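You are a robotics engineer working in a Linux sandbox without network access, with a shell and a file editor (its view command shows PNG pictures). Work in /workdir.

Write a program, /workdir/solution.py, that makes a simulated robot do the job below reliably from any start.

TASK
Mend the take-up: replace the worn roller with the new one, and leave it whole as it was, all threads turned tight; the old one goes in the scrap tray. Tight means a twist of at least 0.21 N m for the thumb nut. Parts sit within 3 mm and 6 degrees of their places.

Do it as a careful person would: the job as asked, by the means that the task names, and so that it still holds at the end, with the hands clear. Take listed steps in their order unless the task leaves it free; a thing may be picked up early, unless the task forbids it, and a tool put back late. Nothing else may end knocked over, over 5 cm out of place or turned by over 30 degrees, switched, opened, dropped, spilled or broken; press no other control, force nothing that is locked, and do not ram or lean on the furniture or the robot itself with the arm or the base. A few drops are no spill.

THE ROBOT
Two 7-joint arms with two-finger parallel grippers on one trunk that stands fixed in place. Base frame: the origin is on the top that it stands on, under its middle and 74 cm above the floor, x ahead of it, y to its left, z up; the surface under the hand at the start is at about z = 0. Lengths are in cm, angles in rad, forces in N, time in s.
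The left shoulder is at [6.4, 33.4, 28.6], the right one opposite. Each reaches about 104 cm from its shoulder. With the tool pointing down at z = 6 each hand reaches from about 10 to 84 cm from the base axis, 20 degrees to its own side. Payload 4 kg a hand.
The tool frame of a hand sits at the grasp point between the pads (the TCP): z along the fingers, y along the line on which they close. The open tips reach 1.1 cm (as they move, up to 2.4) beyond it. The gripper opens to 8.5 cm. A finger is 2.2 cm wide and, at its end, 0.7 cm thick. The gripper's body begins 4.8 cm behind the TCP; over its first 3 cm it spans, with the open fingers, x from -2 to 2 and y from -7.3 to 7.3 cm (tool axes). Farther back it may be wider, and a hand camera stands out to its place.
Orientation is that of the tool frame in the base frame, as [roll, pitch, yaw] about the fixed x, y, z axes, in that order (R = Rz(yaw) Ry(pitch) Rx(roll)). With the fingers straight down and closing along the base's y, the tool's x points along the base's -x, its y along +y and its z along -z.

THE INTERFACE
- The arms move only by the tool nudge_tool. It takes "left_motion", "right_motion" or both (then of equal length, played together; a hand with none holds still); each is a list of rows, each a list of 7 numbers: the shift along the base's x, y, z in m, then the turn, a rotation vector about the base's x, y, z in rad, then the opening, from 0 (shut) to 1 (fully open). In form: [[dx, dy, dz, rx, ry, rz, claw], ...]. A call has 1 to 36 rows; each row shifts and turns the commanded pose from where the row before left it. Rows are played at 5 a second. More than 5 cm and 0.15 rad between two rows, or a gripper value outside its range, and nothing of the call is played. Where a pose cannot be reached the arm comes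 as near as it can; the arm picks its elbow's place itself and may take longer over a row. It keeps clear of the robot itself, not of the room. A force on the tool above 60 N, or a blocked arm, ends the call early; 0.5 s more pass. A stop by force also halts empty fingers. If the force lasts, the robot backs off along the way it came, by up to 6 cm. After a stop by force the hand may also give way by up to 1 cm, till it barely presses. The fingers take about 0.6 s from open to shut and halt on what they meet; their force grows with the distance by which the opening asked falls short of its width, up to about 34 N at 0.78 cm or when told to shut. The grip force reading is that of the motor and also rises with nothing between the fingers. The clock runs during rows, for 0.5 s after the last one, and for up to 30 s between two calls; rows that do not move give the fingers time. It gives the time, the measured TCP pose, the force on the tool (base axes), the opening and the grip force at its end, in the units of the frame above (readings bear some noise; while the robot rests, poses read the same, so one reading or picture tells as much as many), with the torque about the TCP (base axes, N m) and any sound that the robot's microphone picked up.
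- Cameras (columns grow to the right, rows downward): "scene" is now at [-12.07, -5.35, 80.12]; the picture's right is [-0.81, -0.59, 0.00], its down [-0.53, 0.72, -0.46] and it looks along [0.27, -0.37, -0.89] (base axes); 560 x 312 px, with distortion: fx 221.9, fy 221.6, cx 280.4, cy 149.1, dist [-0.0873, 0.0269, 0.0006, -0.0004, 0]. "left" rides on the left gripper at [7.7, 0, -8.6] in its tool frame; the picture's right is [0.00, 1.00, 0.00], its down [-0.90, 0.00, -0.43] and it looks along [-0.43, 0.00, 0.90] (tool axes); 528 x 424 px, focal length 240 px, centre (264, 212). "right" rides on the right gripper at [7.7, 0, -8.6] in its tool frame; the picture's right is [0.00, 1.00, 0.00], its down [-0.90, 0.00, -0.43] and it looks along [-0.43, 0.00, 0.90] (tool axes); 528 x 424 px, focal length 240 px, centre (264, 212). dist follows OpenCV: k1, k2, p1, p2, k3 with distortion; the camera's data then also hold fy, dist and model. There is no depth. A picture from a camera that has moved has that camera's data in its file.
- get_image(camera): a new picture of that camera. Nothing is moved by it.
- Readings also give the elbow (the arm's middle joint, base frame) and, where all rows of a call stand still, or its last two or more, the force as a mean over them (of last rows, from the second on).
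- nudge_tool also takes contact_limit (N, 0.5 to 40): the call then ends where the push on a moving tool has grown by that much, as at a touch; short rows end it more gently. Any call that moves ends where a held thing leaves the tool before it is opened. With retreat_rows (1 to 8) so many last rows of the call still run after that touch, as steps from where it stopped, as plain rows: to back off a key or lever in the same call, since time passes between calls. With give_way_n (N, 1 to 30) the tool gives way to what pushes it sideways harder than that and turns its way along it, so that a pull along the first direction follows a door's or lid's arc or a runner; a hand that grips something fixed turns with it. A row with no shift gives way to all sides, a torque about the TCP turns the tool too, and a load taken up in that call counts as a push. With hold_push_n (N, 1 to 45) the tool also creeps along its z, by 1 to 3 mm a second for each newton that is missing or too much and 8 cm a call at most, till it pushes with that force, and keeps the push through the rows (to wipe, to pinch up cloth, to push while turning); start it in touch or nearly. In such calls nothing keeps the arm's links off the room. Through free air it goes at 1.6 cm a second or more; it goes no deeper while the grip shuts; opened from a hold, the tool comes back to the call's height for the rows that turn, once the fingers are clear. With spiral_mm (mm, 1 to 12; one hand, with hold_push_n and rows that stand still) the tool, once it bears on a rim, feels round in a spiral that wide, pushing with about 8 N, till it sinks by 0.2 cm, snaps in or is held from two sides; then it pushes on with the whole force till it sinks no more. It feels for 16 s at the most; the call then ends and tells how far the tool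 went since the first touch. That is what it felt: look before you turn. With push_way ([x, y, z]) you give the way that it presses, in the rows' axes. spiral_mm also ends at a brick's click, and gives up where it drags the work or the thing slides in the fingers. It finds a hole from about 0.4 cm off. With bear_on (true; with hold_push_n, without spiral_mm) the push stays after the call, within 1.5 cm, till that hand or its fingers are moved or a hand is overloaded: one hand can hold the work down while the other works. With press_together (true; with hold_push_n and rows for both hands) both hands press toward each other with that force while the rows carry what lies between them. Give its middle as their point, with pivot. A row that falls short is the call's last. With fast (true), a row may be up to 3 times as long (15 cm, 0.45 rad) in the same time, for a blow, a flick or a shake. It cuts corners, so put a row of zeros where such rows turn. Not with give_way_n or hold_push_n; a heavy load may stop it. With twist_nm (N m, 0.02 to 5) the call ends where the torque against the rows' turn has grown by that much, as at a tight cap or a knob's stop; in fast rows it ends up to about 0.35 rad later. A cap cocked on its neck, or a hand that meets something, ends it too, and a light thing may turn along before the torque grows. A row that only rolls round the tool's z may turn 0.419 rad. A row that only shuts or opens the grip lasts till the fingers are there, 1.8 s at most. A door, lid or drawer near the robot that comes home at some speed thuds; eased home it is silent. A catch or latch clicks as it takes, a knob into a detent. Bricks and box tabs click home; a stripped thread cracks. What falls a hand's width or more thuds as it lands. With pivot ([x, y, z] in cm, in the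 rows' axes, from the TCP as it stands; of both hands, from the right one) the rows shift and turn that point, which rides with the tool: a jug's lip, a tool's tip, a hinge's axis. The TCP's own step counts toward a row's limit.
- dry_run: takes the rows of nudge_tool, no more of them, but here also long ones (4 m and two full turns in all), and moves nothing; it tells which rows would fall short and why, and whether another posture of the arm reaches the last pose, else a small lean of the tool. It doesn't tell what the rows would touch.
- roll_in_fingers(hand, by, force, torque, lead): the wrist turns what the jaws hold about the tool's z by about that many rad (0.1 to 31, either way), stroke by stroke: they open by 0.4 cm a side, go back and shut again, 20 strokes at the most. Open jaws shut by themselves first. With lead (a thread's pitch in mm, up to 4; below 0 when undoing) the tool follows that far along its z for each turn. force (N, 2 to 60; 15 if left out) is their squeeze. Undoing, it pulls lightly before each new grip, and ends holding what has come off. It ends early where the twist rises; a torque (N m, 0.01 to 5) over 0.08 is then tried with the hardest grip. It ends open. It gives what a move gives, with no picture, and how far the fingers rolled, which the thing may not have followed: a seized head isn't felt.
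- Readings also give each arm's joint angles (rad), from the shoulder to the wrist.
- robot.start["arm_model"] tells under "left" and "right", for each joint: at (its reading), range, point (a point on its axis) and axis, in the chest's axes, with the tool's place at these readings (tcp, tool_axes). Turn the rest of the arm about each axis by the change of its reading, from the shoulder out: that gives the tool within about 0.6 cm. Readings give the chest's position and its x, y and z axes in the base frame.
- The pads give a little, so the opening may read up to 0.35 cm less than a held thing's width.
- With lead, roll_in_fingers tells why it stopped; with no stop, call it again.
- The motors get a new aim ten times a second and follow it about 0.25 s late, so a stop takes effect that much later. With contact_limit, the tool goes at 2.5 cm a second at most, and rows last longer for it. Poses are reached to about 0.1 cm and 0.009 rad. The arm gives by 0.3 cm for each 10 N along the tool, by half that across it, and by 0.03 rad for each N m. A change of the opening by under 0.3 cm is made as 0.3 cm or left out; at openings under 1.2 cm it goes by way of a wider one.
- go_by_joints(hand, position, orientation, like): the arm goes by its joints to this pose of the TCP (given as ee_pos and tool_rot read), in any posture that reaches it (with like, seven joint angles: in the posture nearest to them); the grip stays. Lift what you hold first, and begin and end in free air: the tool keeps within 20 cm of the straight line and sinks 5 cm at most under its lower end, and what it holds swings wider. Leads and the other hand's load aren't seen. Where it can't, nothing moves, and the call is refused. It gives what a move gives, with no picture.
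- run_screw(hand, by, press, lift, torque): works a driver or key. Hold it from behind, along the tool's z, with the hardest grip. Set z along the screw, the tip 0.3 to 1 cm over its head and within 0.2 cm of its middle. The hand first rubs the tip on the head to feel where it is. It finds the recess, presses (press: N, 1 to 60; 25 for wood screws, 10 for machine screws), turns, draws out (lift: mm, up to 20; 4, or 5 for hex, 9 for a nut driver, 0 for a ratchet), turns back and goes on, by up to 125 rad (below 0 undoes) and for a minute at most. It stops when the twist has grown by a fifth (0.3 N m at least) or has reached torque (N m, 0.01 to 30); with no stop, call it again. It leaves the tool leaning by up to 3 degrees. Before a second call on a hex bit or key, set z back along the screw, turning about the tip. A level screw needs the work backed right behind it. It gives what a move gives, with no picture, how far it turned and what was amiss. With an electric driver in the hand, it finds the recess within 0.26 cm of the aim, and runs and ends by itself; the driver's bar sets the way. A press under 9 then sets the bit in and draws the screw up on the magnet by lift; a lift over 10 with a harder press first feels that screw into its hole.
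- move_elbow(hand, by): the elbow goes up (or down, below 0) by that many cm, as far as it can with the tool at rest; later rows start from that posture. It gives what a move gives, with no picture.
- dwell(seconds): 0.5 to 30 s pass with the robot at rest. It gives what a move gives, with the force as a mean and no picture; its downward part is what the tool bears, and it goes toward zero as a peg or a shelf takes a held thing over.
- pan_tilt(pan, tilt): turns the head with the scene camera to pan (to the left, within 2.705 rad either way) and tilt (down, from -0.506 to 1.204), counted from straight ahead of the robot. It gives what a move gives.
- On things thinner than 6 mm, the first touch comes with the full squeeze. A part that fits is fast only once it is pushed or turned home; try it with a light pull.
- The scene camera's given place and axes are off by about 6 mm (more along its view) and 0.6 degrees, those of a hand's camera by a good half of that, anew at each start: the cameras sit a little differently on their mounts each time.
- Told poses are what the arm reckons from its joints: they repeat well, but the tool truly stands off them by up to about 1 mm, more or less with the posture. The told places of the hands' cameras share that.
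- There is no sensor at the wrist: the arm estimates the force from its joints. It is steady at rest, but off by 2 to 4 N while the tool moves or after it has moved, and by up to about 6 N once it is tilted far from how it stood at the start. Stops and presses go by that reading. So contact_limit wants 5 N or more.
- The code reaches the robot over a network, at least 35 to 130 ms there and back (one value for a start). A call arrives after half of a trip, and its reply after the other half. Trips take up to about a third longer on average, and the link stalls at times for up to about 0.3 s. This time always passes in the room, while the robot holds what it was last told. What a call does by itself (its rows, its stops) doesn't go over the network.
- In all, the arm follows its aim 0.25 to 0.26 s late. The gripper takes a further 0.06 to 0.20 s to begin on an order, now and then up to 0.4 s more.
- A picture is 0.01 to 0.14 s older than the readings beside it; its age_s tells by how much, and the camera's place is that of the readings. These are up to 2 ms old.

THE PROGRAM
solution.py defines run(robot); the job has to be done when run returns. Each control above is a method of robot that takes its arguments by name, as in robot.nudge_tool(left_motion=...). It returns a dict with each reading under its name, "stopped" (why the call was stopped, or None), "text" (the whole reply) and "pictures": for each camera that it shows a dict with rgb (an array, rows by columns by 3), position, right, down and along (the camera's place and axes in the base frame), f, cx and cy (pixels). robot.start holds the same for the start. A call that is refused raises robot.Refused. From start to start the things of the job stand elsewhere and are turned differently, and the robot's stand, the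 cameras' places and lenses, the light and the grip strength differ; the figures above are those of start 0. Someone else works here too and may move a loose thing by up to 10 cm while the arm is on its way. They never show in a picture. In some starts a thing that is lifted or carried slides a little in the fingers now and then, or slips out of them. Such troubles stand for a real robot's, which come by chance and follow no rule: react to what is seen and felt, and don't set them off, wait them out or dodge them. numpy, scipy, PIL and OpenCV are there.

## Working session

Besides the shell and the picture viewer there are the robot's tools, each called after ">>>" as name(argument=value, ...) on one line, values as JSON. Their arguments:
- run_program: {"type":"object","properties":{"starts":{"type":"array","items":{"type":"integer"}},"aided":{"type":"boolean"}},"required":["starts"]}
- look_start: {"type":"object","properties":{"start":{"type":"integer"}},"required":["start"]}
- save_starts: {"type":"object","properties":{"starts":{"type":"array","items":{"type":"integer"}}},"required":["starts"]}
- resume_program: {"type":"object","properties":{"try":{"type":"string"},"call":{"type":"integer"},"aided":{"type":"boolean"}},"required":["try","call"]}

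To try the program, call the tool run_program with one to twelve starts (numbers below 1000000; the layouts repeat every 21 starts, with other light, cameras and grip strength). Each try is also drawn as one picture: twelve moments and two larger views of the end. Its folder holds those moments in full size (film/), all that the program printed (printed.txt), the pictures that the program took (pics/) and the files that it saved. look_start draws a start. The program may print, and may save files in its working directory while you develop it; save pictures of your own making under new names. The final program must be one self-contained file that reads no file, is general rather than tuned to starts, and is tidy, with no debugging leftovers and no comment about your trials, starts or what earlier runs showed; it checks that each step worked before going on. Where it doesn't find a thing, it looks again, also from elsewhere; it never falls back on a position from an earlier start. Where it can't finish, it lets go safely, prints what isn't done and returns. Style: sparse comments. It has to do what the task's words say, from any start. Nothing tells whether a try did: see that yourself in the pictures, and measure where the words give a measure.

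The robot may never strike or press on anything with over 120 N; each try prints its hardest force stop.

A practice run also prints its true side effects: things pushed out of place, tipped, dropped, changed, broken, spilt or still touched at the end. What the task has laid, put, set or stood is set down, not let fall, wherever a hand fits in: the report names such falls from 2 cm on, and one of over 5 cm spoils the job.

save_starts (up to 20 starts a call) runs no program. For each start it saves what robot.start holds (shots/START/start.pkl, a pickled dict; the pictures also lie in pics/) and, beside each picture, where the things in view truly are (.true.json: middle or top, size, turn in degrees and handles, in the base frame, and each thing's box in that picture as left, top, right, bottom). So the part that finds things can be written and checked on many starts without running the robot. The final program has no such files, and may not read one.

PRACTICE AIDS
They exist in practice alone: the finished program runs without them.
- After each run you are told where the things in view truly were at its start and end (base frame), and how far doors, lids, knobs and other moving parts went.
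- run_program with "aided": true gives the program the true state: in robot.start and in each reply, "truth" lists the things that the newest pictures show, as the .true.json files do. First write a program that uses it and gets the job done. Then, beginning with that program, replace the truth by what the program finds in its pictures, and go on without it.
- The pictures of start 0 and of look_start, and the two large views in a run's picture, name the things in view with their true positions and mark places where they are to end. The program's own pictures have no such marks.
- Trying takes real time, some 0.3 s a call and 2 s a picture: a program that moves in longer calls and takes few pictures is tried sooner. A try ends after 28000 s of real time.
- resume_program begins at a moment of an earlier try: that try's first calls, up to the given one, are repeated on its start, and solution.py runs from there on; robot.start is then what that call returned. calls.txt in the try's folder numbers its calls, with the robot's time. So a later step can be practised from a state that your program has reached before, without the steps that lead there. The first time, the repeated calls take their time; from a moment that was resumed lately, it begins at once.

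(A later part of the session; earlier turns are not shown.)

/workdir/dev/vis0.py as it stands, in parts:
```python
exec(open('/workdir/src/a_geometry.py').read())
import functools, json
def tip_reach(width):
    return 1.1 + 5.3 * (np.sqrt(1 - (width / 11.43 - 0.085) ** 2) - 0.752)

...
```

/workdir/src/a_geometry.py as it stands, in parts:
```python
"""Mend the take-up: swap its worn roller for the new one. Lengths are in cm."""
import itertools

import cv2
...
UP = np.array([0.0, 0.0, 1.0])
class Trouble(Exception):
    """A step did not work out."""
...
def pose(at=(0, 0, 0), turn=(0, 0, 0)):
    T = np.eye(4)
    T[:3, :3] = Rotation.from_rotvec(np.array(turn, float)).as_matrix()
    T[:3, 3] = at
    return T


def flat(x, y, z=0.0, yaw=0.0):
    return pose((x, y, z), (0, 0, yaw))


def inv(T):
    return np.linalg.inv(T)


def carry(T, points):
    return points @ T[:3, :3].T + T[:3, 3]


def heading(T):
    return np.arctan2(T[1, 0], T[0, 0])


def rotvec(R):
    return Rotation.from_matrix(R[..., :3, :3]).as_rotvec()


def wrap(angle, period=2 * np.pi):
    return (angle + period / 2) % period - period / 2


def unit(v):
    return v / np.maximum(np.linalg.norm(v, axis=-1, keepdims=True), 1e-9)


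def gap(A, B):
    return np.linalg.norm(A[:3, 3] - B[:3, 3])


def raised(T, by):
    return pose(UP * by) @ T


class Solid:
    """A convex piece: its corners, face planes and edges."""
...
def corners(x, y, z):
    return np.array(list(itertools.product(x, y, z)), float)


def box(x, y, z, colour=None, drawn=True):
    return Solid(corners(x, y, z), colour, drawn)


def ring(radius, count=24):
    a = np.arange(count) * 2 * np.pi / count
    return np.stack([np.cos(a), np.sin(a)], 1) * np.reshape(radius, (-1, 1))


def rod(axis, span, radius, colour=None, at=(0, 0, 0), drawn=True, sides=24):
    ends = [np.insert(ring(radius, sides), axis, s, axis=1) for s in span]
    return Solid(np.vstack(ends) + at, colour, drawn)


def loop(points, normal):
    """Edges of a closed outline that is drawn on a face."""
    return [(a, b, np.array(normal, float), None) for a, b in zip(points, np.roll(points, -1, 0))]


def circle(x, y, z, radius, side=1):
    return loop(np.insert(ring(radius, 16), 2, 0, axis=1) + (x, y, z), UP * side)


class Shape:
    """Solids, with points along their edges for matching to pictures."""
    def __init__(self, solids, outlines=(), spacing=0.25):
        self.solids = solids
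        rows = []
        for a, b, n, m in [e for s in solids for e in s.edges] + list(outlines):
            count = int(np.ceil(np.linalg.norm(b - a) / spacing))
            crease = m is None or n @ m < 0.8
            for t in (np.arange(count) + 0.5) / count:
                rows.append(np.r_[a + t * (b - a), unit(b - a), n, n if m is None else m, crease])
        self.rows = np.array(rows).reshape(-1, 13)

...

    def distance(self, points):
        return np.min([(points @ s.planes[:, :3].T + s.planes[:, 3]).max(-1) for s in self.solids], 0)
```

View /tmp/a.png

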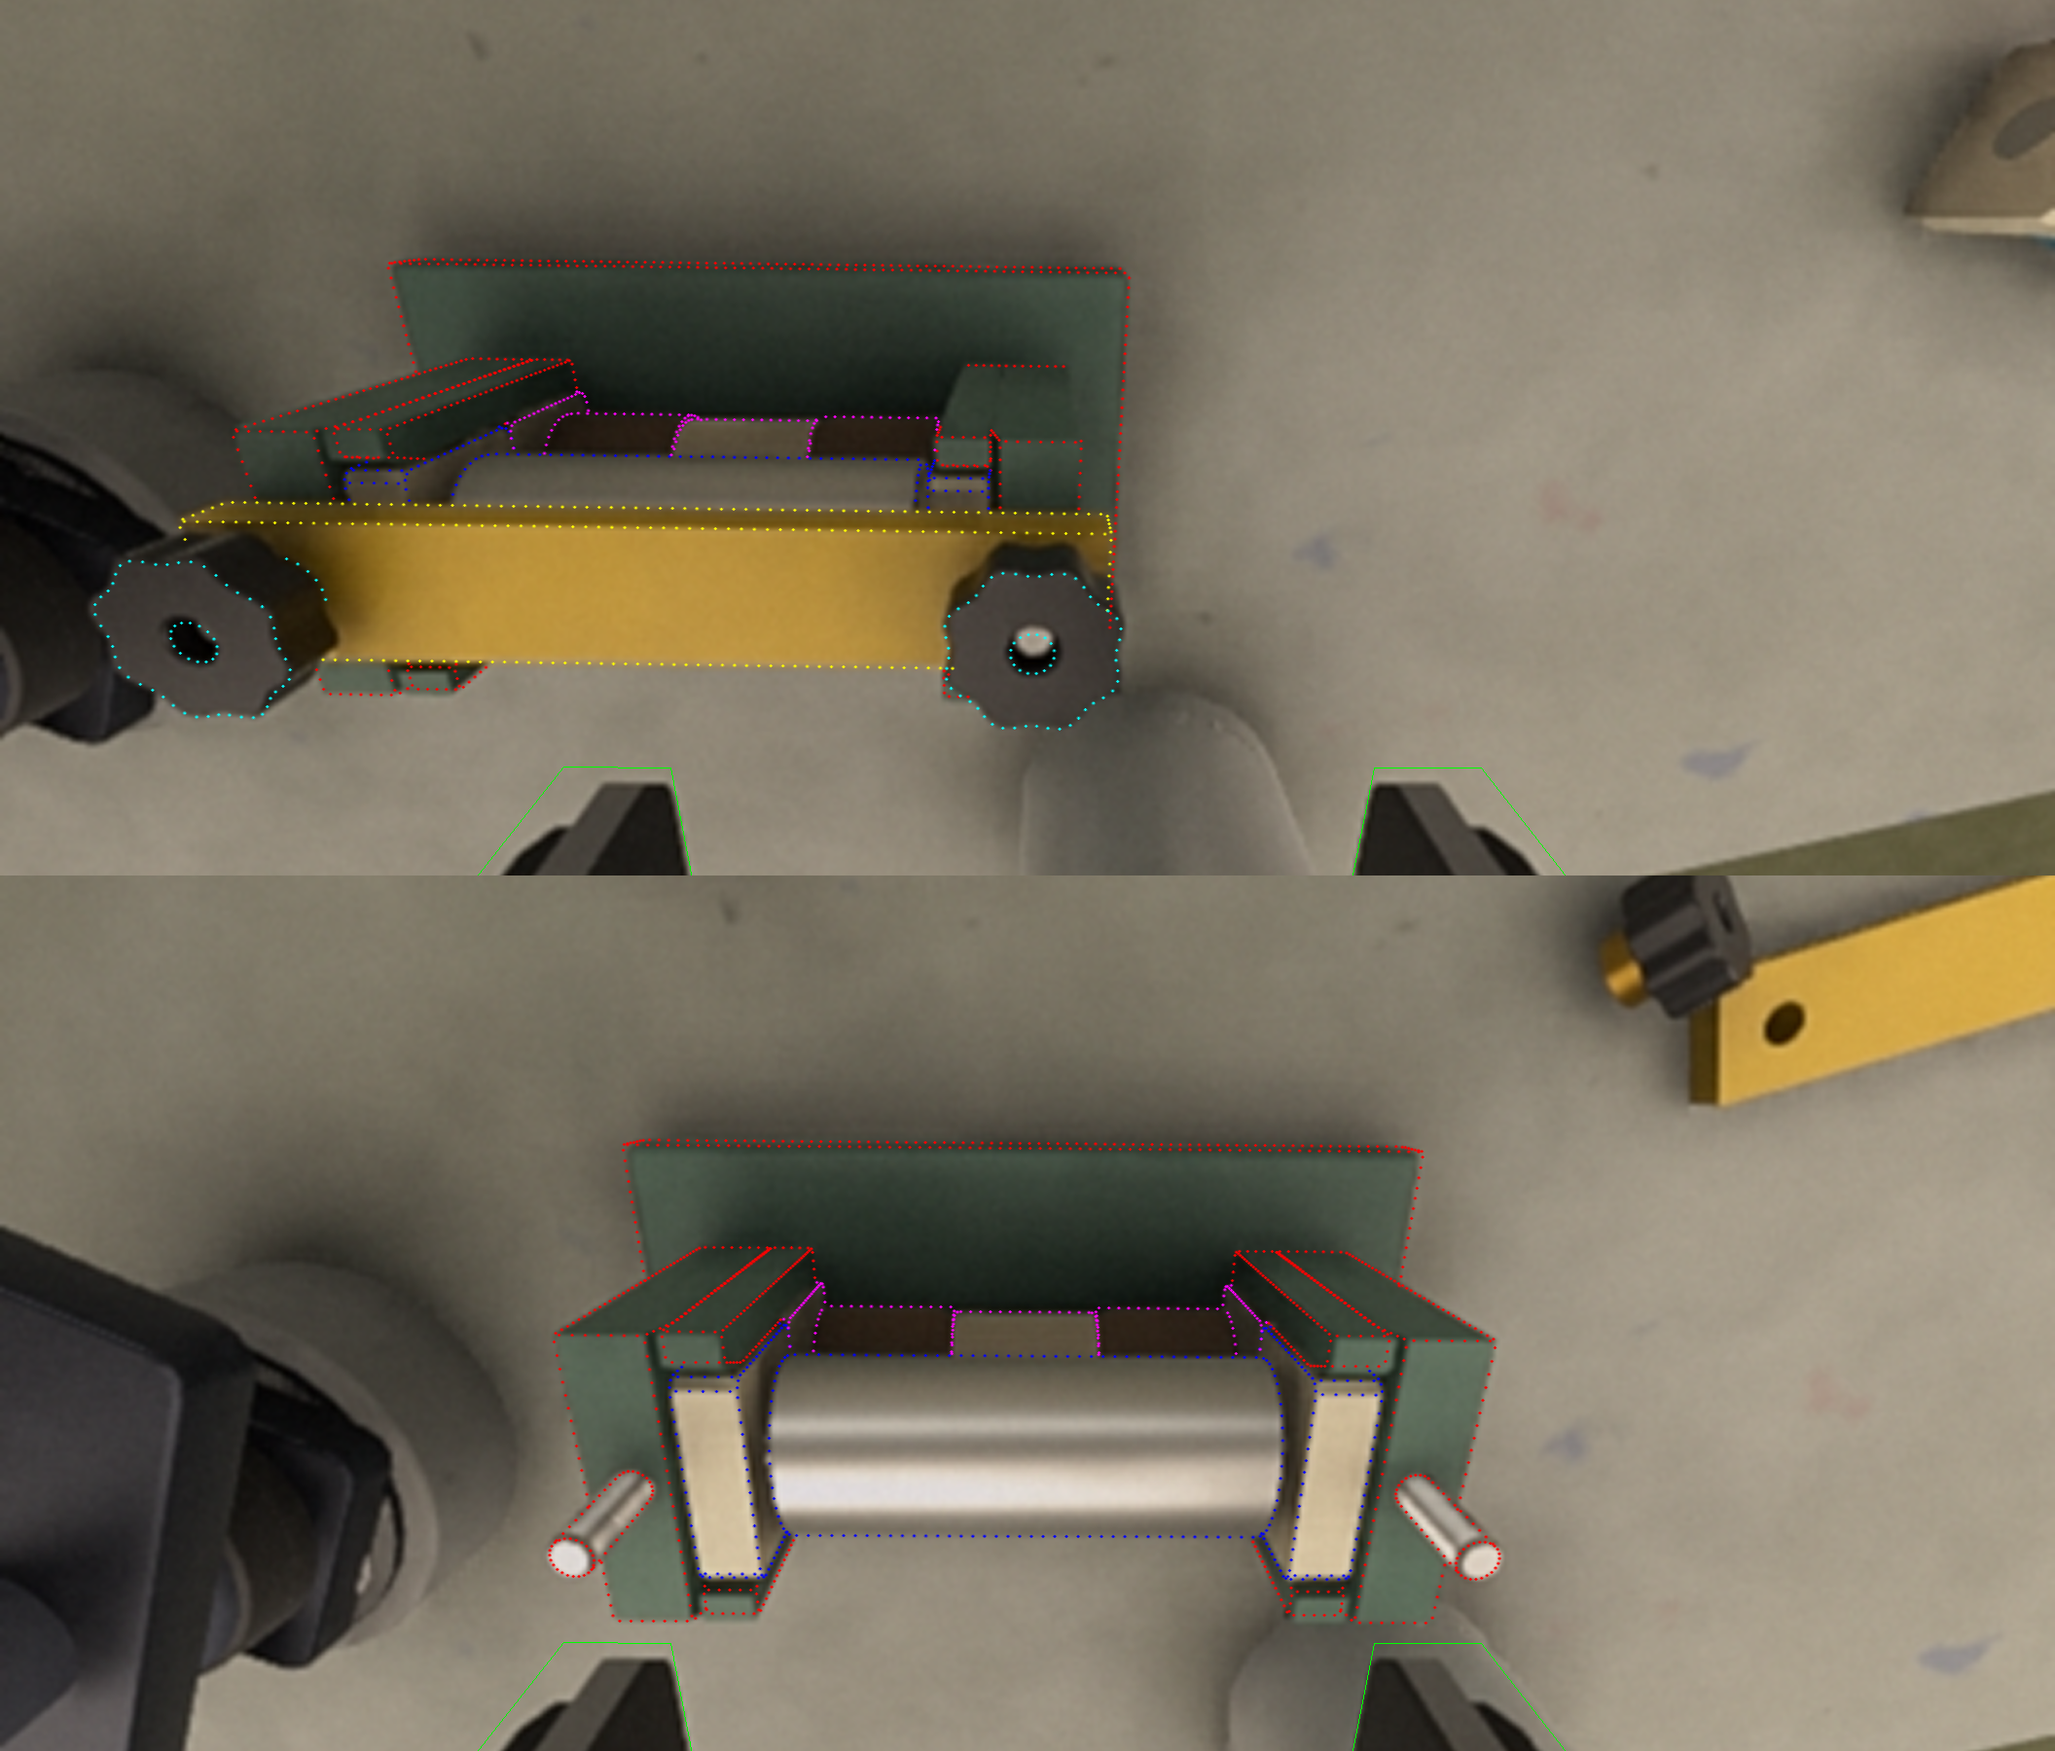

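```bash
cd /workdir; python3 - <<'EOF'
s=open('src/a_geometry.py').read()
s=s.replace("import itertools\n","import functools\nimport itertools\n")
s=s.replace('''def loop(points''','''def limb(a, b, radius):
    ball = radius * unit(np.delete(corners(*[(-1, 0, 1)] * 3), 13, axis=0))
    return Solid(np.vstack([a + ball, b + ball]), drawn=False)


def loop(points''')
s=s.replace('''        self.solids = solids
''','''        self.solids = solids
        points = np.vstack([s.corners for s in solids])
        self.low, self.high = points.min(0), points.max(0)
''')
s=s.replace('''    def distance(self, points):
        return np.min([(points @ s.planes[:, :3].T + s.planes[:, 3]).max(-1) for s in self.solids], 0)
''','''    def distance(self, points, within):
        """A lower bound of each point's distance, close where it is under `within`."""
        d = np.linalg.norm(np.maximum(np.maximum(self.low - points, points - self.high), 0), axis=-1)
        near = d < within
        if near.any():
            p = points[near]
            exact = np.min([(p @ s.planes[:, :3].T + s.planes[:, 3]).max(-1) for s in self.solids], 0)
            d[near] = np.where(d[near] > 0, np.maximum(d[near], exact), exact)
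        return d
''')
open('src/a_geometry.py','w').write(s)
EOF
cat > src/b_models.py <<'EOF'


# ---------------------------------------------------------------- what things look like

STUD_X, STUD_TOP, POST_TOP, PITCH, THREAD = 7.5, 12.9, 10.1, 0.15, 0.85
CARD_LEAN, CARD_FOOT = np.radians(26.9), -9.65


def frame_shape():
    solids = [box((-10, 10), (-5.47, 5.47), (0, 1.57), "green")]
    for s in (-1, 1):
        post = [corners((s * 6.6, s * 8.4), (-3, 3), (1.57, 9.1)),
                corners((s * 6.83, s * 8.4), (-3, 3), (POST_TOP,))]
        solids += [Solid(np.vstack(post), "green"),
                   rod(2, (POST_TOP, STUD_TOP - 0.05), 0.37, None, (s * STUD_X, 0, 0))]
        for t in (-1, 1):
            lip = [corners((s * 5.55, s * 6.6), (t * 2.15, t * 3), (1.57, 8.8)),
                   corners((s * 5.55, s * 6.6), (t * 2.45, t * 3), (9.75,))]
            solids.append(Solid(np.vstack(lip), "green"))
    return Shape(solids)


def roller_shape(colour):
    solids = [Solid(np.vstack([corners((s * 5.33, s * 6.55), (-2.11, 2.11), (-1.91, 1.91)),
                               corners((s * 5.33, s * 6.55), (-1.91, 1.91), (-2.11, 2.11))]), "cream")
              for s in (-1, 1)]
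    if colour == "brown":
        solids += [rod(0, (s * 1.73, s * 4.95), 1.9, colour) for s in (-1, 1)]
        solids.append(rod(0, (-1.73, 1.73), 1.8, "cream"))
    else:
        solids.append(rod(0, (-4.95, 4.95), 1.9, colour))
    return Shape(solids)


def bar_shape():
    holes = [e for s in (-1, 1) for t in (-1, 1) for e in circle(s * STUD_X, 0, t * 0.6, 0.5, t)]
    return Shape([box((-9, 9), (-1.49, 1.49), (-0.6, 0.6), "yellow")], holes)


def nut_shape():
    star = ring(1.57 - 0.09 * np.cos(np.arange(48) * np.pi / 3), 48)
    outlines = loop(np.insert(star, 2, 1.1, axis=1), UP) + loop(np.insert(star, 2, -0.4, axis=1), -UP)
    outlines += circle(0, 0, 1.1, 0.4) + circle(0, 0, -1.1, 0.4, -1)
    return Shape([rod(2, (-0.4, 1.1), 1.5, "dark", drawn=False), rod(2, (-1.1, -0.4), 0.8, "yellow")],
                 outlines, spacing=0.15)


def tray_shape():
    walls = [box((s * 9.2, s * 9.5), (-5.5, 5.5), (0, 2.8), "red") for s in (-1, 1)]
    walls += [box((-9.5, 9.5), (s * 5.2, s * 5.5), (0, 2.8), "red") for s in (-1, 1)]
    return Shape(walls + [box((-9.2, 9.2), (-5.2, 5.2), (0, 0.4), "red", drawn=False)])


def leaflet_shape():
    side = [(CARD_FOOT, 0), (CARD_FOOT + 26.5 * np.tan(CARD_LEAN), 26.5), (9.65, 0)]
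    return Shape([Solid([(x, y, z) for x in (-21, 21) for y, z in side], drawn=False)])


def mast_shape():
    return Shape([rod(2, (0, 9), 5.2, at=(-1, 0, 0), drawn=False, sides=12),
                  box((-13, 8.4), (-3.2, 3.2), (8.8, 12.8), drawn=False),
                  limb(np.array([-1.5, 0, 12.6]), np.array([-15.5, 0, 73]), 2.6)])


def tip_reach(width):
    """How far the finger tips stand beyond the TCP at this opening."""
    return 1.1 + 5.3 * (np.sqrt(1 - (width / 11.43 - 0.085) ** 2) - 0.752)


@functools.lru_cache(None)
def gripper_shape(width):
    w, tip = width / 2, tip_reach(width)
    palm = [corners((-1.6, 1.6), (-3.3, 3.3), (-5.2,)), np.insert(ring(3.9, 12), 2, -8.0, axis=1)]
    solids = [Solid(np.vstack(palm), drawn=False)]
    for s in (-1, 1):
        link = [(w + 0.1, tip - 3.9), (w + 1.3, tip - 3.0), (w + 3.2, tip - 4.3), (6.3, -8), (0.6, -8)]
        solids += [box((-1.15, 1.15), (s * w, s * (w + 1.2)), (tip - 3.9, tip), drawn=False),
                   Solid([(x, s * y, z) for x in (-1.95, 1.95) for y, z in link], drawn=False)]
    return Shape(solids)


def hand_balls(width):
    """The hand, its camera and the wrist as balls: x, y, z, radius in the tool frame."""
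    w, tip = width / 2, tip_reach(width)
    balls = [(0, 0, -9, 4.0), (0, 0, -13, 4.5), (0, 0, -18, 4.6), (0, 0, -24, 4.8), (0, 0, -31, 5.5),
             (7.6, 0, -9.8, 1.7), (-4.2, 0, -8.8, 1.6), (-4.2, 0, -11, 1.6)]
    for s in (-1, 1):
        balls += [(x, s * (w + 0.4), tip - back, 0.4 + 0.1 * (back > 1))
                  for x in (-0.7, 0.7) for back in (0.4, 1.5, 2.6)]
        balls += [(0, s * (w + 1.7), tip - 4.9, 1.7), (0, s * 4.6, -7, 1.9)]
    return np.array(balls)


class Thing:
    """A thing on the bench. Its pose T is in the base frame, or in the tool frame while held."""

    def __init__(self, name, shape, width=None):
        self.name, self.shape, self.width = name, shape, width
        self.rest = -shape.low[2]
        self.T = self.holder = None
        counts = np.ceil((shape.high - shape.low) / 2.5).astype(int) + 1
        self.bulk = corners(*[np.linspace(*span) for span in zip(shape.low, shape.high, counts)])

    @property
    def where(self):
        return self.T if self.holder is None else self.holder.tool @ self.T
EOF
cat > src/d_arm.py <<'EOF'


# ---------------------------------------------------------------- moving an arm

DOWN = np.diag([1.0, -1.0, -1.0])
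FULL_OPENING = 8.5


def tool_pose(at, yaw, pitch=0.0):
    """Fingers down and the camera toward yaw; pitch lifts the camera's side."""
    T = flat(*at, yaw)
    T[:3, :3] = T[:3, :3] @ DOWN
    return T @ pose(turn=(0, pitch, 0))


def to_state(T):
    """Place, turn about the vertical and lean: straight lines in these keep a load level."""
    R = T[:3, :3] @ DOWN
    x, y, z, w = Rotation.from_matrix(R).as_quat()
    yaw = wrap(2 * np.arctan2(z, w))
    return np.r_[T[:3, 3], yaw, rotvec(flat(0, 0, 0, -yaw)[:3, :3] @ R)[:2]]


def to_poses(states):
    T = np.tile(np.eye(4), (len(states), 1, 1))
    turn = Rotation.from_rotvec(states[:, 3:4] * UP)
    lean = Rotation.from_rotvec(np.c_[states[:, 4:], np.zeros(len(states))])
    T[:, :3, :3], T[:, :3, 3] = (turn * lean).as_matrix() @ DOWN, states[:, :3]
    return T


def between(a, b, step, turn):
    d = b - a
    angle = abs(d[3]) + np.linalg.norm(d[4:])
    count = int(np.ceil(max(np.linalg.norm(d[:3]) / step, angle / turn, 1e-6)))
    return a + d * np.linspace(0, 1, count + 1)[1:, None]


class Arm:
    def __init__(self, cell, side):
        self.cell, self.side = cell, side
        model = cell.robot.start["arm_model"][side]
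        joints = np.array(model["point"])
        self.shoulder = np.array([*joints[0, :2], joints[1, 2]]) + cell.reading["chest position"]
        self.upper, self.fore, self.wrist = np.linalg.norm(
            np.diff([joints[1], joints[3], joints[5], model["tcp"]], axis=0), axis=1)
        self.column = Shape([rod(2, (0, 16), 4.9, at=self.shoulder * (1, 1, 0), drawn=False, sides=12),
                             limb(self.shoulder - 10 * UP, self.shoulder, 5.5)])
        self.claw = float(np.clip(self.width / FULL_OPENING, 0, 1))
        self.load = None
        self.camera_fix = np.eye(4)

    def read(self, name):
        return np.array(self.cell.reading[f"{self.side}_{name}"], float)

    @property
    def tool(self):
        return pose(self.read("ee_pos"), Rotation.from_euler("xyz", self.read("tool_rot")).as_rotvec())

    @property
    def width(self):
        return float(self.read("gripper_width"))

    def body(self):
        T, elbow = self.tool, self.read("elbow")
        wrist = carry(T, -self.wrist * UP)
        return Shape([limb(self.shoulder, elbow, 5.8), limb(elbow, wrist, 5.5),
                      limb(wrist, carry(T, -11 * UP), 5.0), limb(*carry(T, corners((0,), (-3.5, 3.5), (-3,))), 4.5),
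                      limb(*carry(T, corners((3, 7.6), (0,), (-9.8,))), 2.0)])

    # ---- what the arm can do, reckoned for its elbow-up posture

    def posture(self, T):
        """Elbow, wrist and the slack (about cm) to the nearest joint limit, for each pose."""
        x, z = T[:, :3, 0], T[:, :3, 2]
        wrist = T[:, :3, 3] - self.wrist * z
        span = np.linalg.norm(wrist - self.shoulder, axis=1)
        along = unit(wrist - self.shoulder)
        side = unit(np.cross(UP, along))
        foot = np.clip((span ** 2 + self.upper ** 2 - self.fore ** 2) / (2 * span), -self.upper, self.upper)
        elbow = (self.shoulder + along * foot[:, None]
                 + np.cross(along, side) * np.sqrt(self.upper ** 2 - foot ** 2)[:, None])
        fore = unit(wrist - elbow)
        hinge = unit(np.cross(fore, z))
        bend = np.arccos(np.clip((fore * z).sum(1), -1, 1))
        roll = np.arctan2((x * hinge).sum(1), (x * np.cross(z, hinge)).sum(1))
        swing = np.arctan2(along[:, 1], along[:, 0])
        slack = np.min([span - 25.2, self.upper + self.fore - 1.2 - span, 20 * (1.95 - bend), 20 * (bend - 0.2),
                        20 * (2.9 - np.abs(roll)), 20 * (2.9 - np.abs(swing)), 20 * (hinge * side).sum(1),
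                        np.linalg.norm((wrist - self.shoulder)[:, :2], axis=1) - 15], 0)
        return elbow, wrist, slack

    def clearance(self, T, obstacles, width, load=None, table=True):
        """The least distance (up to 5) from hand, forearm and load to anything, for each pose."""
        balls = hand_balls(width)
        if load is not None:
            balls = np.vstack([balls, np.c_[load, np.zeros(len(load))]])
        points = np.einsum("nij,mj->nmi", T[:, :3, :3], balls[:, :3]) + T[:, None, :3, 3]
        elbow, wrist, _ = self.posture(T)
        forearm = wrist[:, None] + (elbow - wrist)[:, None] * np.linspace(0.2, 1, 5)[:, None]
        points, radii = np.concatenate([points, forearm], 1), np.r_[balls[:, 3], [5.0] * 5]
        least = np.minimum((points[..., 2] - radii).min(1), 5) if table else np.full(len(T), 5.0)
        for shape, place in obstacles:
            least = np.minimum(least, (shape.distance(carry(inv(place), points), radii + 5) - radii).min(1))
        return least

    def own_load(self):
        return None if self.load is None else carry(self.load.T, self.load.bulk)

    # ---- playing rows

    def rows(self, poses, claw=None):
        """Rows through these poses from the first on, without piling up rounding errors."""
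        poses = np.array(poses)
        shifts = np.diff((poses[:, :3, 3] - poses[0, :3, 3]).round(2), axis=0) / 100
        turns = rotvec(poses[1:, :3, :3] @ poses[:-1, :3, :3].transpose(0, 2, 1))
        return np.c_[shifts, turns, np.full(len(shifts), self.claw if claw is None else claw)].tolist()

    def still(self, count=1):
        return [[0.0] * 6 + [self.claw]] * count

    def play(self, rows, **options):
        """True if all rows were played."""
        for i in range(0, len(rows), 36):
            reply = self.cell.call("nudge_tool", **{f"{self.side}_motion": rows[i:i + 36]}, **options)
            self.claw = rows[i:i + 36][-1][6]
            if reply["stopped"] or "out of reach" in reply["text"]:
                return False
        return True

    def set_opening(self, width):
        self.claw = float(np.clip(width / FULL_OPENING, 0, 1))
        self.play(self.still())

    def line(self, goal, step=2.0, start=None):
        a, b = to_state(self.tool if start is None else start), to_state(goal)
        b[3] = a[3] + wrap(b[3] - a[3])
        return self.rows(to_poses(np.vstack([a, between(a, b, step, 0.12)])))

    def slide(self, goal, step=2.0, **options):
        return self.play(self.line(goal, step), **options)

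    def settle(self, goal, within=0.04, arm=2.0):
        """Work the tool onto a pose; `arm` is how far from the TCP the error counts."""
        for _ in range(6):
            T = self.tool
            off = np.linalg.norm((goal[:3, 3] - T[:3, 3]) * (1, 1, 0.3))
            if off < within and arm * np.linalg.norm(rotvec(inv(T) @ goal)) < within:
                return
            self.play(self.line(goal, 1.0) + self.still())

    # ---- routes

    def routes(self, goal):
        """Clear routes to a pose as lists of states, the short and low ones first."""
        a, b = to_state(self.tool), to_state(goal)
        obstacles, load = self.cell.obstacles(self), self.own_load()
        width = max(self.width, self.claw * FULL_OPENING)

        def measure(states):
            T = to_poses(states)
            return np.stack([self.clearance(T, obstacles, width, load), self.posture(T)[2]])

        ends = np.stack([a, b])
        at_ends = measure(ends)

        @functools.lru_cache(None)
        def clear(p, q):
            states = between(np.array(p), np.array(q), 1.5, 0.1)
            away = np.linalg.norm(states[:, None, :3] - ends[:, :3], axis=2)
            allowed = (at_ends[:, None] - 0.2 + 0.1 * away).min(2)
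            return (measure(states) >= np.minimum([[margin], [0.0]], allowed)).all()

        rng, paths = np.random.default_rng(0), []
        for turns in (-1, 0, 1):
            end = b + 2 * np.pi * turns * np.eye(6)[3]
            if abs(end[3] - a[3]) > 2.6 * np.pi:
                continue
            paths.append([a, end])
            for z in [max(a[2], b[2]) + dz for dz in (0, 3, 6, 10, 14, 19, 25, 32) if max(a[2], b[2]) + dz < 50]:
                up, over = np.r_[a[:2], z, a[3:]], np.r_[end[:2], z, end[3:]]
                paths.append([a, up, over, end])
                for _ in range(70):
                    via = up + (over - up) * rng.uniform(0, 1)
                    via[:2] += rng.normal(0, 11, 2)
                    first, last = via.copy(), via.copy()
                    if rng.random() < 0.5:
                        first[3:], last[3:] = a[3:], end[3:]
                    paths.append([a, up, first, last, over, end])

        def cost(path):
            d = np.diff(path, axis=0)
            return (np.linalg.norm(d[:, :3] * (1, 1, 1.5), axis=1) + 4 * np.abs(d[:, 3])).sum() + 3 * len(path)

        paths.sort(key=cost)
        for margin in (2.0, 1.0):
            clear.cache_clear()
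            for path in paths:
                if all(clear(tuple(p), tuple(q)) for p, q in zip(path, path[1:])):
                    yield [p for i, p in enumerate(path) if i == 0 or np.abs(p - path[i - 1]).max() > 1e-3]

    def reaches(self, states):
        """Ask the robot whether the arm can go through these states."""
        fine = [states[:1]] + [between(p, q, 15, 0.7) for p, q in zip(states, states[1:])]
        rows = self.rows(to_poses(np.vstack(fine)))
        try:
            return "every row is in reach" in self.cell.robot.dry_run(**{f"{self.side}_motion": rows})["text"]
        except self.cell.robot.Refused:
            return False

    def go(self, goal, then=None):
        """Go to a pose round all obstacles; False, unmoved, if it or `then` is out of reach."""
        if gap(self.tool, goal) < 0.3 and np.linalg.norm(rotvec(inv(self.tool) @ goal)) < 0.02:
            return True
        for path in itertools.islice(self.routes(goal), 6):
            check = list(path)
            if then is not None:
                check.append(to_state(then))
                check[-1][3] = path[-1][3] + wrap(check[-1][3] - path[-1][3])
            if not self.reaches(check):
                continue
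            states = [path[0]]
            for p, q in zip(path, path[1:]):
                leg = between(p, q, 3.0 if self.load else 4.0, 0.14)
                before = leg[-2] if len(leg) > 1 else p
                states += [*leg[:-1], 0.3 * before + 0.7 * q, q, q]
            self.play(self.rows(to_poses(np.array(states))))
            if gap(self.tool, goal) > 1.0 or np.linalg.norm(rotvec(inv(self.tool) @ goal)) > 0.06:
                raise Trouble(f"the {self.side} arm was stopped on its way")
            return True
        return False
EOF
cat > dev/x1.py <<'EOF'

class Cell:
    def __init__(s,robot):
        s.robot=robot; s.reading=robot.start
        s.arms={k:Arm(s,k) for k in('left','right')}
        s.mast=mast_shape()
        s.things={n:Thing(n,sh) for n,sh in [('take-up frame',frame_shape()),('new roller',roller_shape('blue')),('scrap tray',tray_shape()),('take-up leaflet',leaflet_shape()),('bridge bar',bar_shape())]}
        s.seen={}; s.upd(robot.start)
    def upd(s,r):
        for t in r.get('truth',[]):
            n=t['name']; c=t.get('centre',t.get('top'))
            key=(n,'centre' in t)
            if n!='thumb nut':
                o=s.seen.get(key)
                if o and (np.abs(np.array(o[0])-c).max()>0.25 or abs(o[1]-t['yaw'])>2): print('   MOVED',s.reading['time_s'],n,o,'->',c,t['yaw'],t.get('tilt'))
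                s.seen[key]=(c,t['yaw'])
            if n in s.things and s.things[n].holder is None:
                s.things[n].T=flat(c[0],c[1],c[2] if n in('new roller','bridge bar') else 0,np.radians(t['yaw']))
    def call(s,name,**k):
        r=s.reading=getattr(s.robot,name)(**k)
        if r['stopped'] or 'out of reach' in r['text']: print('   STOP',r['time_s'],r['stopped'],[l for l in r['text'].split('\n') if 'out of reach' in l])
        extra=[l for l in r['text'].split('\n') if not l.startswith(('left','right','chest','head','time_s','stopped'))]
        if extra: print('   X',r['time_s'],extra)
        return r
    def obstacles(s,arm,skip=()):
        I=np.eye(4)
        return [(s.mast,I)]+[(a.column,I) for a in s.arms.values()]+[(a.body(),I) for a in s.arms.values() if a is not arm]+[(t.shape,t.T) for t in s.things.values() if t.T is not None and t.holder is None and t not in skip]
    def pic(s,c): s.upd(s.robot.get_image(camera=c))

def run(robot):
    c=Cell(robot); R=c.arms['right']; L=c.arms['left']; new=c.things['new roller']; F=c.things['take-up frame']
    if new.T is None: print('no roller'); return
    for cyc in range(3):
        obs=c.obstacles(R,[new]); opts=[]
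        for flip in (0,np.pi):
            for lean in np.radians([0,-12,12,-24,24,-35,35]):
                for pitch in np.radians([0,-12,12,-24,24,-35,35]):
                    G=pose(turn=(lean,0,0))@tool_pose((0,0,0),flip,pitch)@pose((0,0,-1.3))
                    T=(new.T@G); Ts=np.array([T,T@pose((0,0,-8))])
                    if R.posture(Ts)[2].min()>0 and R.clearance(Ts,obs,6.5,table=False).min()>0.5 and R.clearance(Ts,[],6.5).min()>0.15 and R.clearance(Ts,[],3.8).min()>0.15: opts.append((abs(lean)+abs(pitch),lean,pitch,G))
        opts.sort(key=lambda o:o[0])
        for _,lean,pitch,G in opts[:5]:
            if R.go(new.T@G@pose((0,0,-8)),new.T@G): break
            print('no go')
        else: print('NO GRASP',len(opts)); return
        T0=new.T; c.pic('right')
        if gap(T0,new.T)>0.3: continue
        print('grasp',np.degrees([lean,pitch]).round(),R.read('joint angles'),'pred elbow',R.posture(R.tool[None])[0].round(),R.read('elbow'))
        R.set_opening(6.5); R.slide(new.T@G,0.5,contact_limit=8); R.set_opening(0)
        print('width',R.width,R.read('gripper_force'))
        if R.width<3: R.set_opening(8.5); R.slide(raised(R.tool,8)); c.pic('right'); continue
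        P=R.tool; new.holder=R; R.load=new; new.T=inv(P)@new.T
        for dz in (3,10,3,10,1):
            R.slide(pose((0,0,dz))@P,1.0); r=robot.get_image(camera='right') if dz!=3 else {'truth':[]}
            for t in r['truth']:
                if t['name']=='new roller': print('  dz',dz,R.width,(carry(inv(R.tool),np.array(t['centre']))-new.T[:3,3]).round(1),t['yaw'],t['tilt'])
            if R.width<3: break
        if R.width>3: R.slide(raised(P,-0.2),0.2,contact_limit=6)
        R.set_opening(6.5); new.T=P@new.T; new.holder=R.load=None
        R.slide(R.tool@pose((0,0,-8))); c.pic('right')
        R.go(tool_pose((37,-55,38),-0.6))
        if cyc==0:
            W=L if F.T[1,3]<0 else R
            ok=W.go(tool_pose(F.T[:3,3]+18*UP,heading(F.T))) or W.go(tool_pose(F.T[:3,3]+18*UP,heading(F.T)+np.pi)); c.pic(W.side)
            print('frame',ok,W.read('joint angles'),'pred elbow',W.posture(W.tool[None])[0].round(),W.read('elbow'))
            W.go(tool_pose((42,16*np.sign(W.shoulder[1]),38),0))
    c.pic('scene')
EOF
cat src/a_geometry.py src/b_models.py src/d_arm.py dev/x1.py > solution.py
```

```text
(no output)
```

>>> run_program(starts=[1,2], aided=true)

```text
start 1: the program crashed; ended at 37 s after 25 calls; force stops 0; side effects: none; picture: runs/013_start1/film.png
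truly, at the start (base frame, cm): take-up frame middle [8.8, -15.3, 6.5], turned -60.0 degrees; new roller middle [32.6, -40.2, 2.1], turned -53.0 degrees; steel roller middle [8.8, -15.3, 7.9], turned -60.0 degrees; bridge bar middle [8.8, -15.3, 10.7], turned -60.0 degrees; thumb nut middle [5.1, -8.7, 12.4], turned -60.0 degrees; thumb nut middle [12.5, -21.8, 12.4], turned -60.0 degrees; worn roller middle [8.8, -15.3, 3.7], turned -60.0 degrees; scrap tray top [47.2, -39.0, 0.4], turned -45.0 degrees; take-up leaflet middle [36.6, -3.3, 13.3], turned -47.0 degrees; scrap tray middle [47.2, -39.0, 1.4], turned -45.0 degrees
truly, at the end (base frame, cm): take-up frame middle [8.8, -15.3, 6.5], turned -60.0 degrees; new roller middle [32.6, -40.2, 2.1], turned -53.0 degrees; steel roller middle [8.8, -15.3, 7.9], turned -60.0 degrees; bridge bar middle [8.8, -15.3, 10.7], turned -60.0 degrees; thumb nut middle [5.1, -8.7, 12.4], turned -60.0 degrees; thumb nut middle [12.5, -21.8, 12.4], turned -60.0 degrees; worn roller middle [8.8, -15.3, 3.7], turned -60.0 degrees; scrap tray top [47.2, -39.0, 0.4], turned -45.0 degrees; take-up leaflet middle [36.6, -3.3, 13.3], turned -47.0 degrees; scrap tray middle [47.2, -39.0, 1.4], turned -45.0 degrees
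grasp [0. 0.] [ 0.168  0.284  0.541  2.337 -0.278  0.578 -0.335] pred elbow [[ 17. -36.  69.]] [ 18.1 -31.6  68.9]
width 3.75 44.1
  dz 10 3.75 [0.  0.1 0. ] -53.0 0
  dz 10 3.75 [-0.1  0.   0. ] -53.0 0
  dz 1 3.75 [-0.1  0.  -0.1] -53.0 0
   STOP 23.0 stopped in row 7 (right hand): the force on the tool changed by as much as was asked; the commanded pose now lies on the row's line, as far along as the tool got []
frame True [ 1.737  0.541  0.351  1.581 -0.202  1.058 -0.284] pred elbow [[ 7. 12. 65.]] [ 2.91 11.41 64.51]
Traceback (most recent call last):
  File "solution.py", line 557, in run
    W.go(tool_pose((42,16*np.sign(W.shoulder[1]),38),0))
    ~~~~^^^^^^^^^^^^^^^^^^^^^^^^^^^^^^^^^^^^^^^^^^^^^^^^
  File "solution.py", line 489, in go
    raise Trouble(f"the {self.side} arm was stopped on its way")
<run_path>.Trouble: the left arm was stopped on its way

start 2: the program ran to its end; ended at 93 s after 66 calls; force stops 0; side effects: none; picture: runs/013_start2/film.png
truly, at the start (base frame, cm): take-up frame middle [14.4, -8.2, 6.5], turned -74.0 degrees; new roller middle [2.3, -46.4, 2.1], turned -102.0 degrees; steel roller middle [14.4, -8.2, 7.9], turned -74.0 degrees; bridge bar middle [14.4, -8.2, 10.7], turned -74.0 degrees; thumb nut middle [12.3, -1.0, 12.4], turned -74.0 degrees; thumb nut middle [16.5, -15.4, 12.4], turned -74.0 degrees; worn roller middle [14.4, -8.2, 3.7], turned -74.0 degrees; scrap tray top [25.8, -51.0, 0.4], turned -90.0 degrees; take-up leaflet middle [49.6, -18.9, 13.3], turned -84.0 degrees; scrap tray middle [25.8, -51.0, 1.4], turned -90.0 degrees
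truly, at the end (base frame, cm): take-up frame middle [14.4, -8.2, 6.5], turned -74.0 degrees; new roller middle [2.2, -46.4, 2.1], turned -102.0 degrees; steel roller middle [14.4, -8.2, 7.9], turned -74.0 degrees; bridge bar middle [14.4, -8.2, 10.7], turned -74.0 degrees; thumb nut middle [12.3, -1.0, 12.4], turned -74.0 degrees; thumb nut middle [16.5, -15.4, 12.4], turned -74.0 degrees; worn roller middle [14.4, -8.2, 3.7], turned -74.0 degrees; scrap tray top [25.8, -51.0, 0.4], turned -90.0 degrees; scrap tray middle [25.8, -51.0, 1.4], turned -90.0 degrees
grasp [  0. -24.] [ 0.433 -1.323  1.393  2.316  0.857  1.599 -1.403] pred elbow [[  2. -49.  67.]] [-30.38 -51.01  39.52]
width 3.81 41.2
  dz 10 3.81 [-0.   0.1  0. ] -102.0 0
  dz 10 3.81 [ 0. -0.  0.] -102.0 0
  dz 1 3.81 [ 0.  0. -0.] -102.0 0
   STOP 22.8 stopped in row 7 (right hand): the force on the tool changed by as much as was asked; the commanded pose now lies on the row's line, as far along as the tool got []
frame True [ 1.569  0.408  0.279  1.794 -0.136  0.96   0.061] pred elbow [[ 9. 17. 67.]] [ 6.58 16.1  67.08]
grasp [  0. -24.] [ 0.41  -1.18   1.517  2.313  0.833  1.468 -1.265] pred elbow [[  2. -49.  67.]] [-29.   -49.51  45.2 ]
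width 3.81 41.4
  dz 10 3.81 [ 0. -0. -0.] -102.0 0
  dz 10 3.81 [-0. -0.  0.] -102.0 0
  dz 1 3.81 [ 0.  0. -0.] -102.0 0
   STOP 58.2 stopped in row 6 (right hand): the force on the tool changed by as much as was asked; the commanded pose now lies on the row's line, as far along as the tool got []
grasp [  0. -24.] [ 0.405 -1.164  1.531  2.314  0.829  1.449 -1.25 ] pred elbow [[  2. -49.  67.]] [-28.8  -49.19  45.79]
width 3.81 42.0
  dz 10 3.81 [-0.1 -0.1  0. ] -102.0 0
  dz 10 3.81 [ 0.  -0.1 -0. ] -102.0 0
  dz 1 3.81 [-0.  -0.1  0. ] -102.0 0
   STOP 86.7 stopped in row 7 (right hand): the force on the tool changed by as much as was asked; the commanded pose now lies on the row's line, as far along as the tool got []
```

```bash
cd /workdir; for d in $(ls -d runs/* | tail -2); do echo == $d; cat $d/printed.txt; done
```

```text
== runs/013_start1
grasp [0. 0.] [ 0.168  0.284  0.541  2.337 -0.278  0.578 -0.335] pred elbow [[ 17. -36.  69.]] [ 18.1 -31.6  68.9]
width 3.75 44.1
  dz 10 3.75 [0.  0.1 0. ] -53.0 0
  dz 10 3.75 [-0.1  0.   0. ] -53.0 0
  dz 1 3.75 [-0.1  0.  -0.1] -53.0 0
   STOP 23.0 stopped in row 7 (right hand): the force on the tool changed by as much as was asked; the commanded pose now lies on the row's line, as far along as the tool got []
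frame True [ 1.737  0.541  0.351  1.581 -0.202  1.058 -0.284] pred elbow [[ 7. 12. 65.]] [ 2.91 11.41 64.51]
Traceback (most recent call last):
  File "solution.py", line 557, in run
    W.go(tool_pose((42,16*np.sign(W.shoulder[1]),38),0))
    ~~~~^^^^^^^^^^^^^^^^^^^^^^^^^^^^^^^^^^^^^^^^^^^^^^^^
  File "solution.py", line 489, in go
    raise Trouble(f"the {self.side} arm was stopped on its way")
<run_path>.Trouble: the left arm was stopped on its way
== runs/013_start2
grasp [  0. -24.] [ 0.433 -1.323  1.393  2.316  0.857  1.599 -1.403] pred elbow [[  2. -49.  67.]] [-30.38 -51.01  39.52]
width 3.81 41.2
  dz 10 3.81 [-0.   0.1  0. ] -102.0 0
  dz 10 3.81 [ 0. -0.  0.] -102.0 0
  dz 1 3.81 [ 0.  0. -0.] -102.0 0
   STOP 22.8 stopped in row 7 (right hand): the force on the tool changed by as much as was asked; the commanded pose now lies on the row's line, as far along as the tool got []
frame True [ 1.569  0.408  0.279  1.794 -0.136  0.96   0.061] pred elbow [[ 9. 17. 67.]] [ 6.58 16.1  67.08]
grasp [  0. -24.] [ 0.41  -1.18   1.517  2.313  0.833  1.468 -1.265] pred elbow [[  2. -49.  67.]] [-29.   -49.51  45.2 ]
width 3.81 41.4
  dz 10 3.81 [ 0. -0. -0.] -102.0 0
  dz 10 3.81 [-0. -0.  0.] -102.0 0
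  dz 1 3.81 [ 0.  0. -0.] -102.0 0
   STOP 58.2 stopped in row 6 (right hand): the force on the tool changed by as much as was asked; the commanded pose now lies on the row's line, as far along as the tool got []
grasp [  0. -24.] [ 0.405 -1.164  1.531  2.314  0.829  1.449 -1.25 ] pred elbow [[  2. -49.  67.]] [-28.8  -49.19  45.79]
width 3.81 42.0
  dz 10 3.81 [-0.1 -0.1  0. ] -102.0 0
  dz 10 3.81 [ 0.  -0.1 -0. ] -102.0 0
  dz 1 3.81 [-0.  -0.1  0. ] -102.0 0
   STOP 86.7 stopped in row 7 (right hand): the force on the tool changed by as much as was asked; the commanded pose now lies on the row's line, as far along as the tool got []
```

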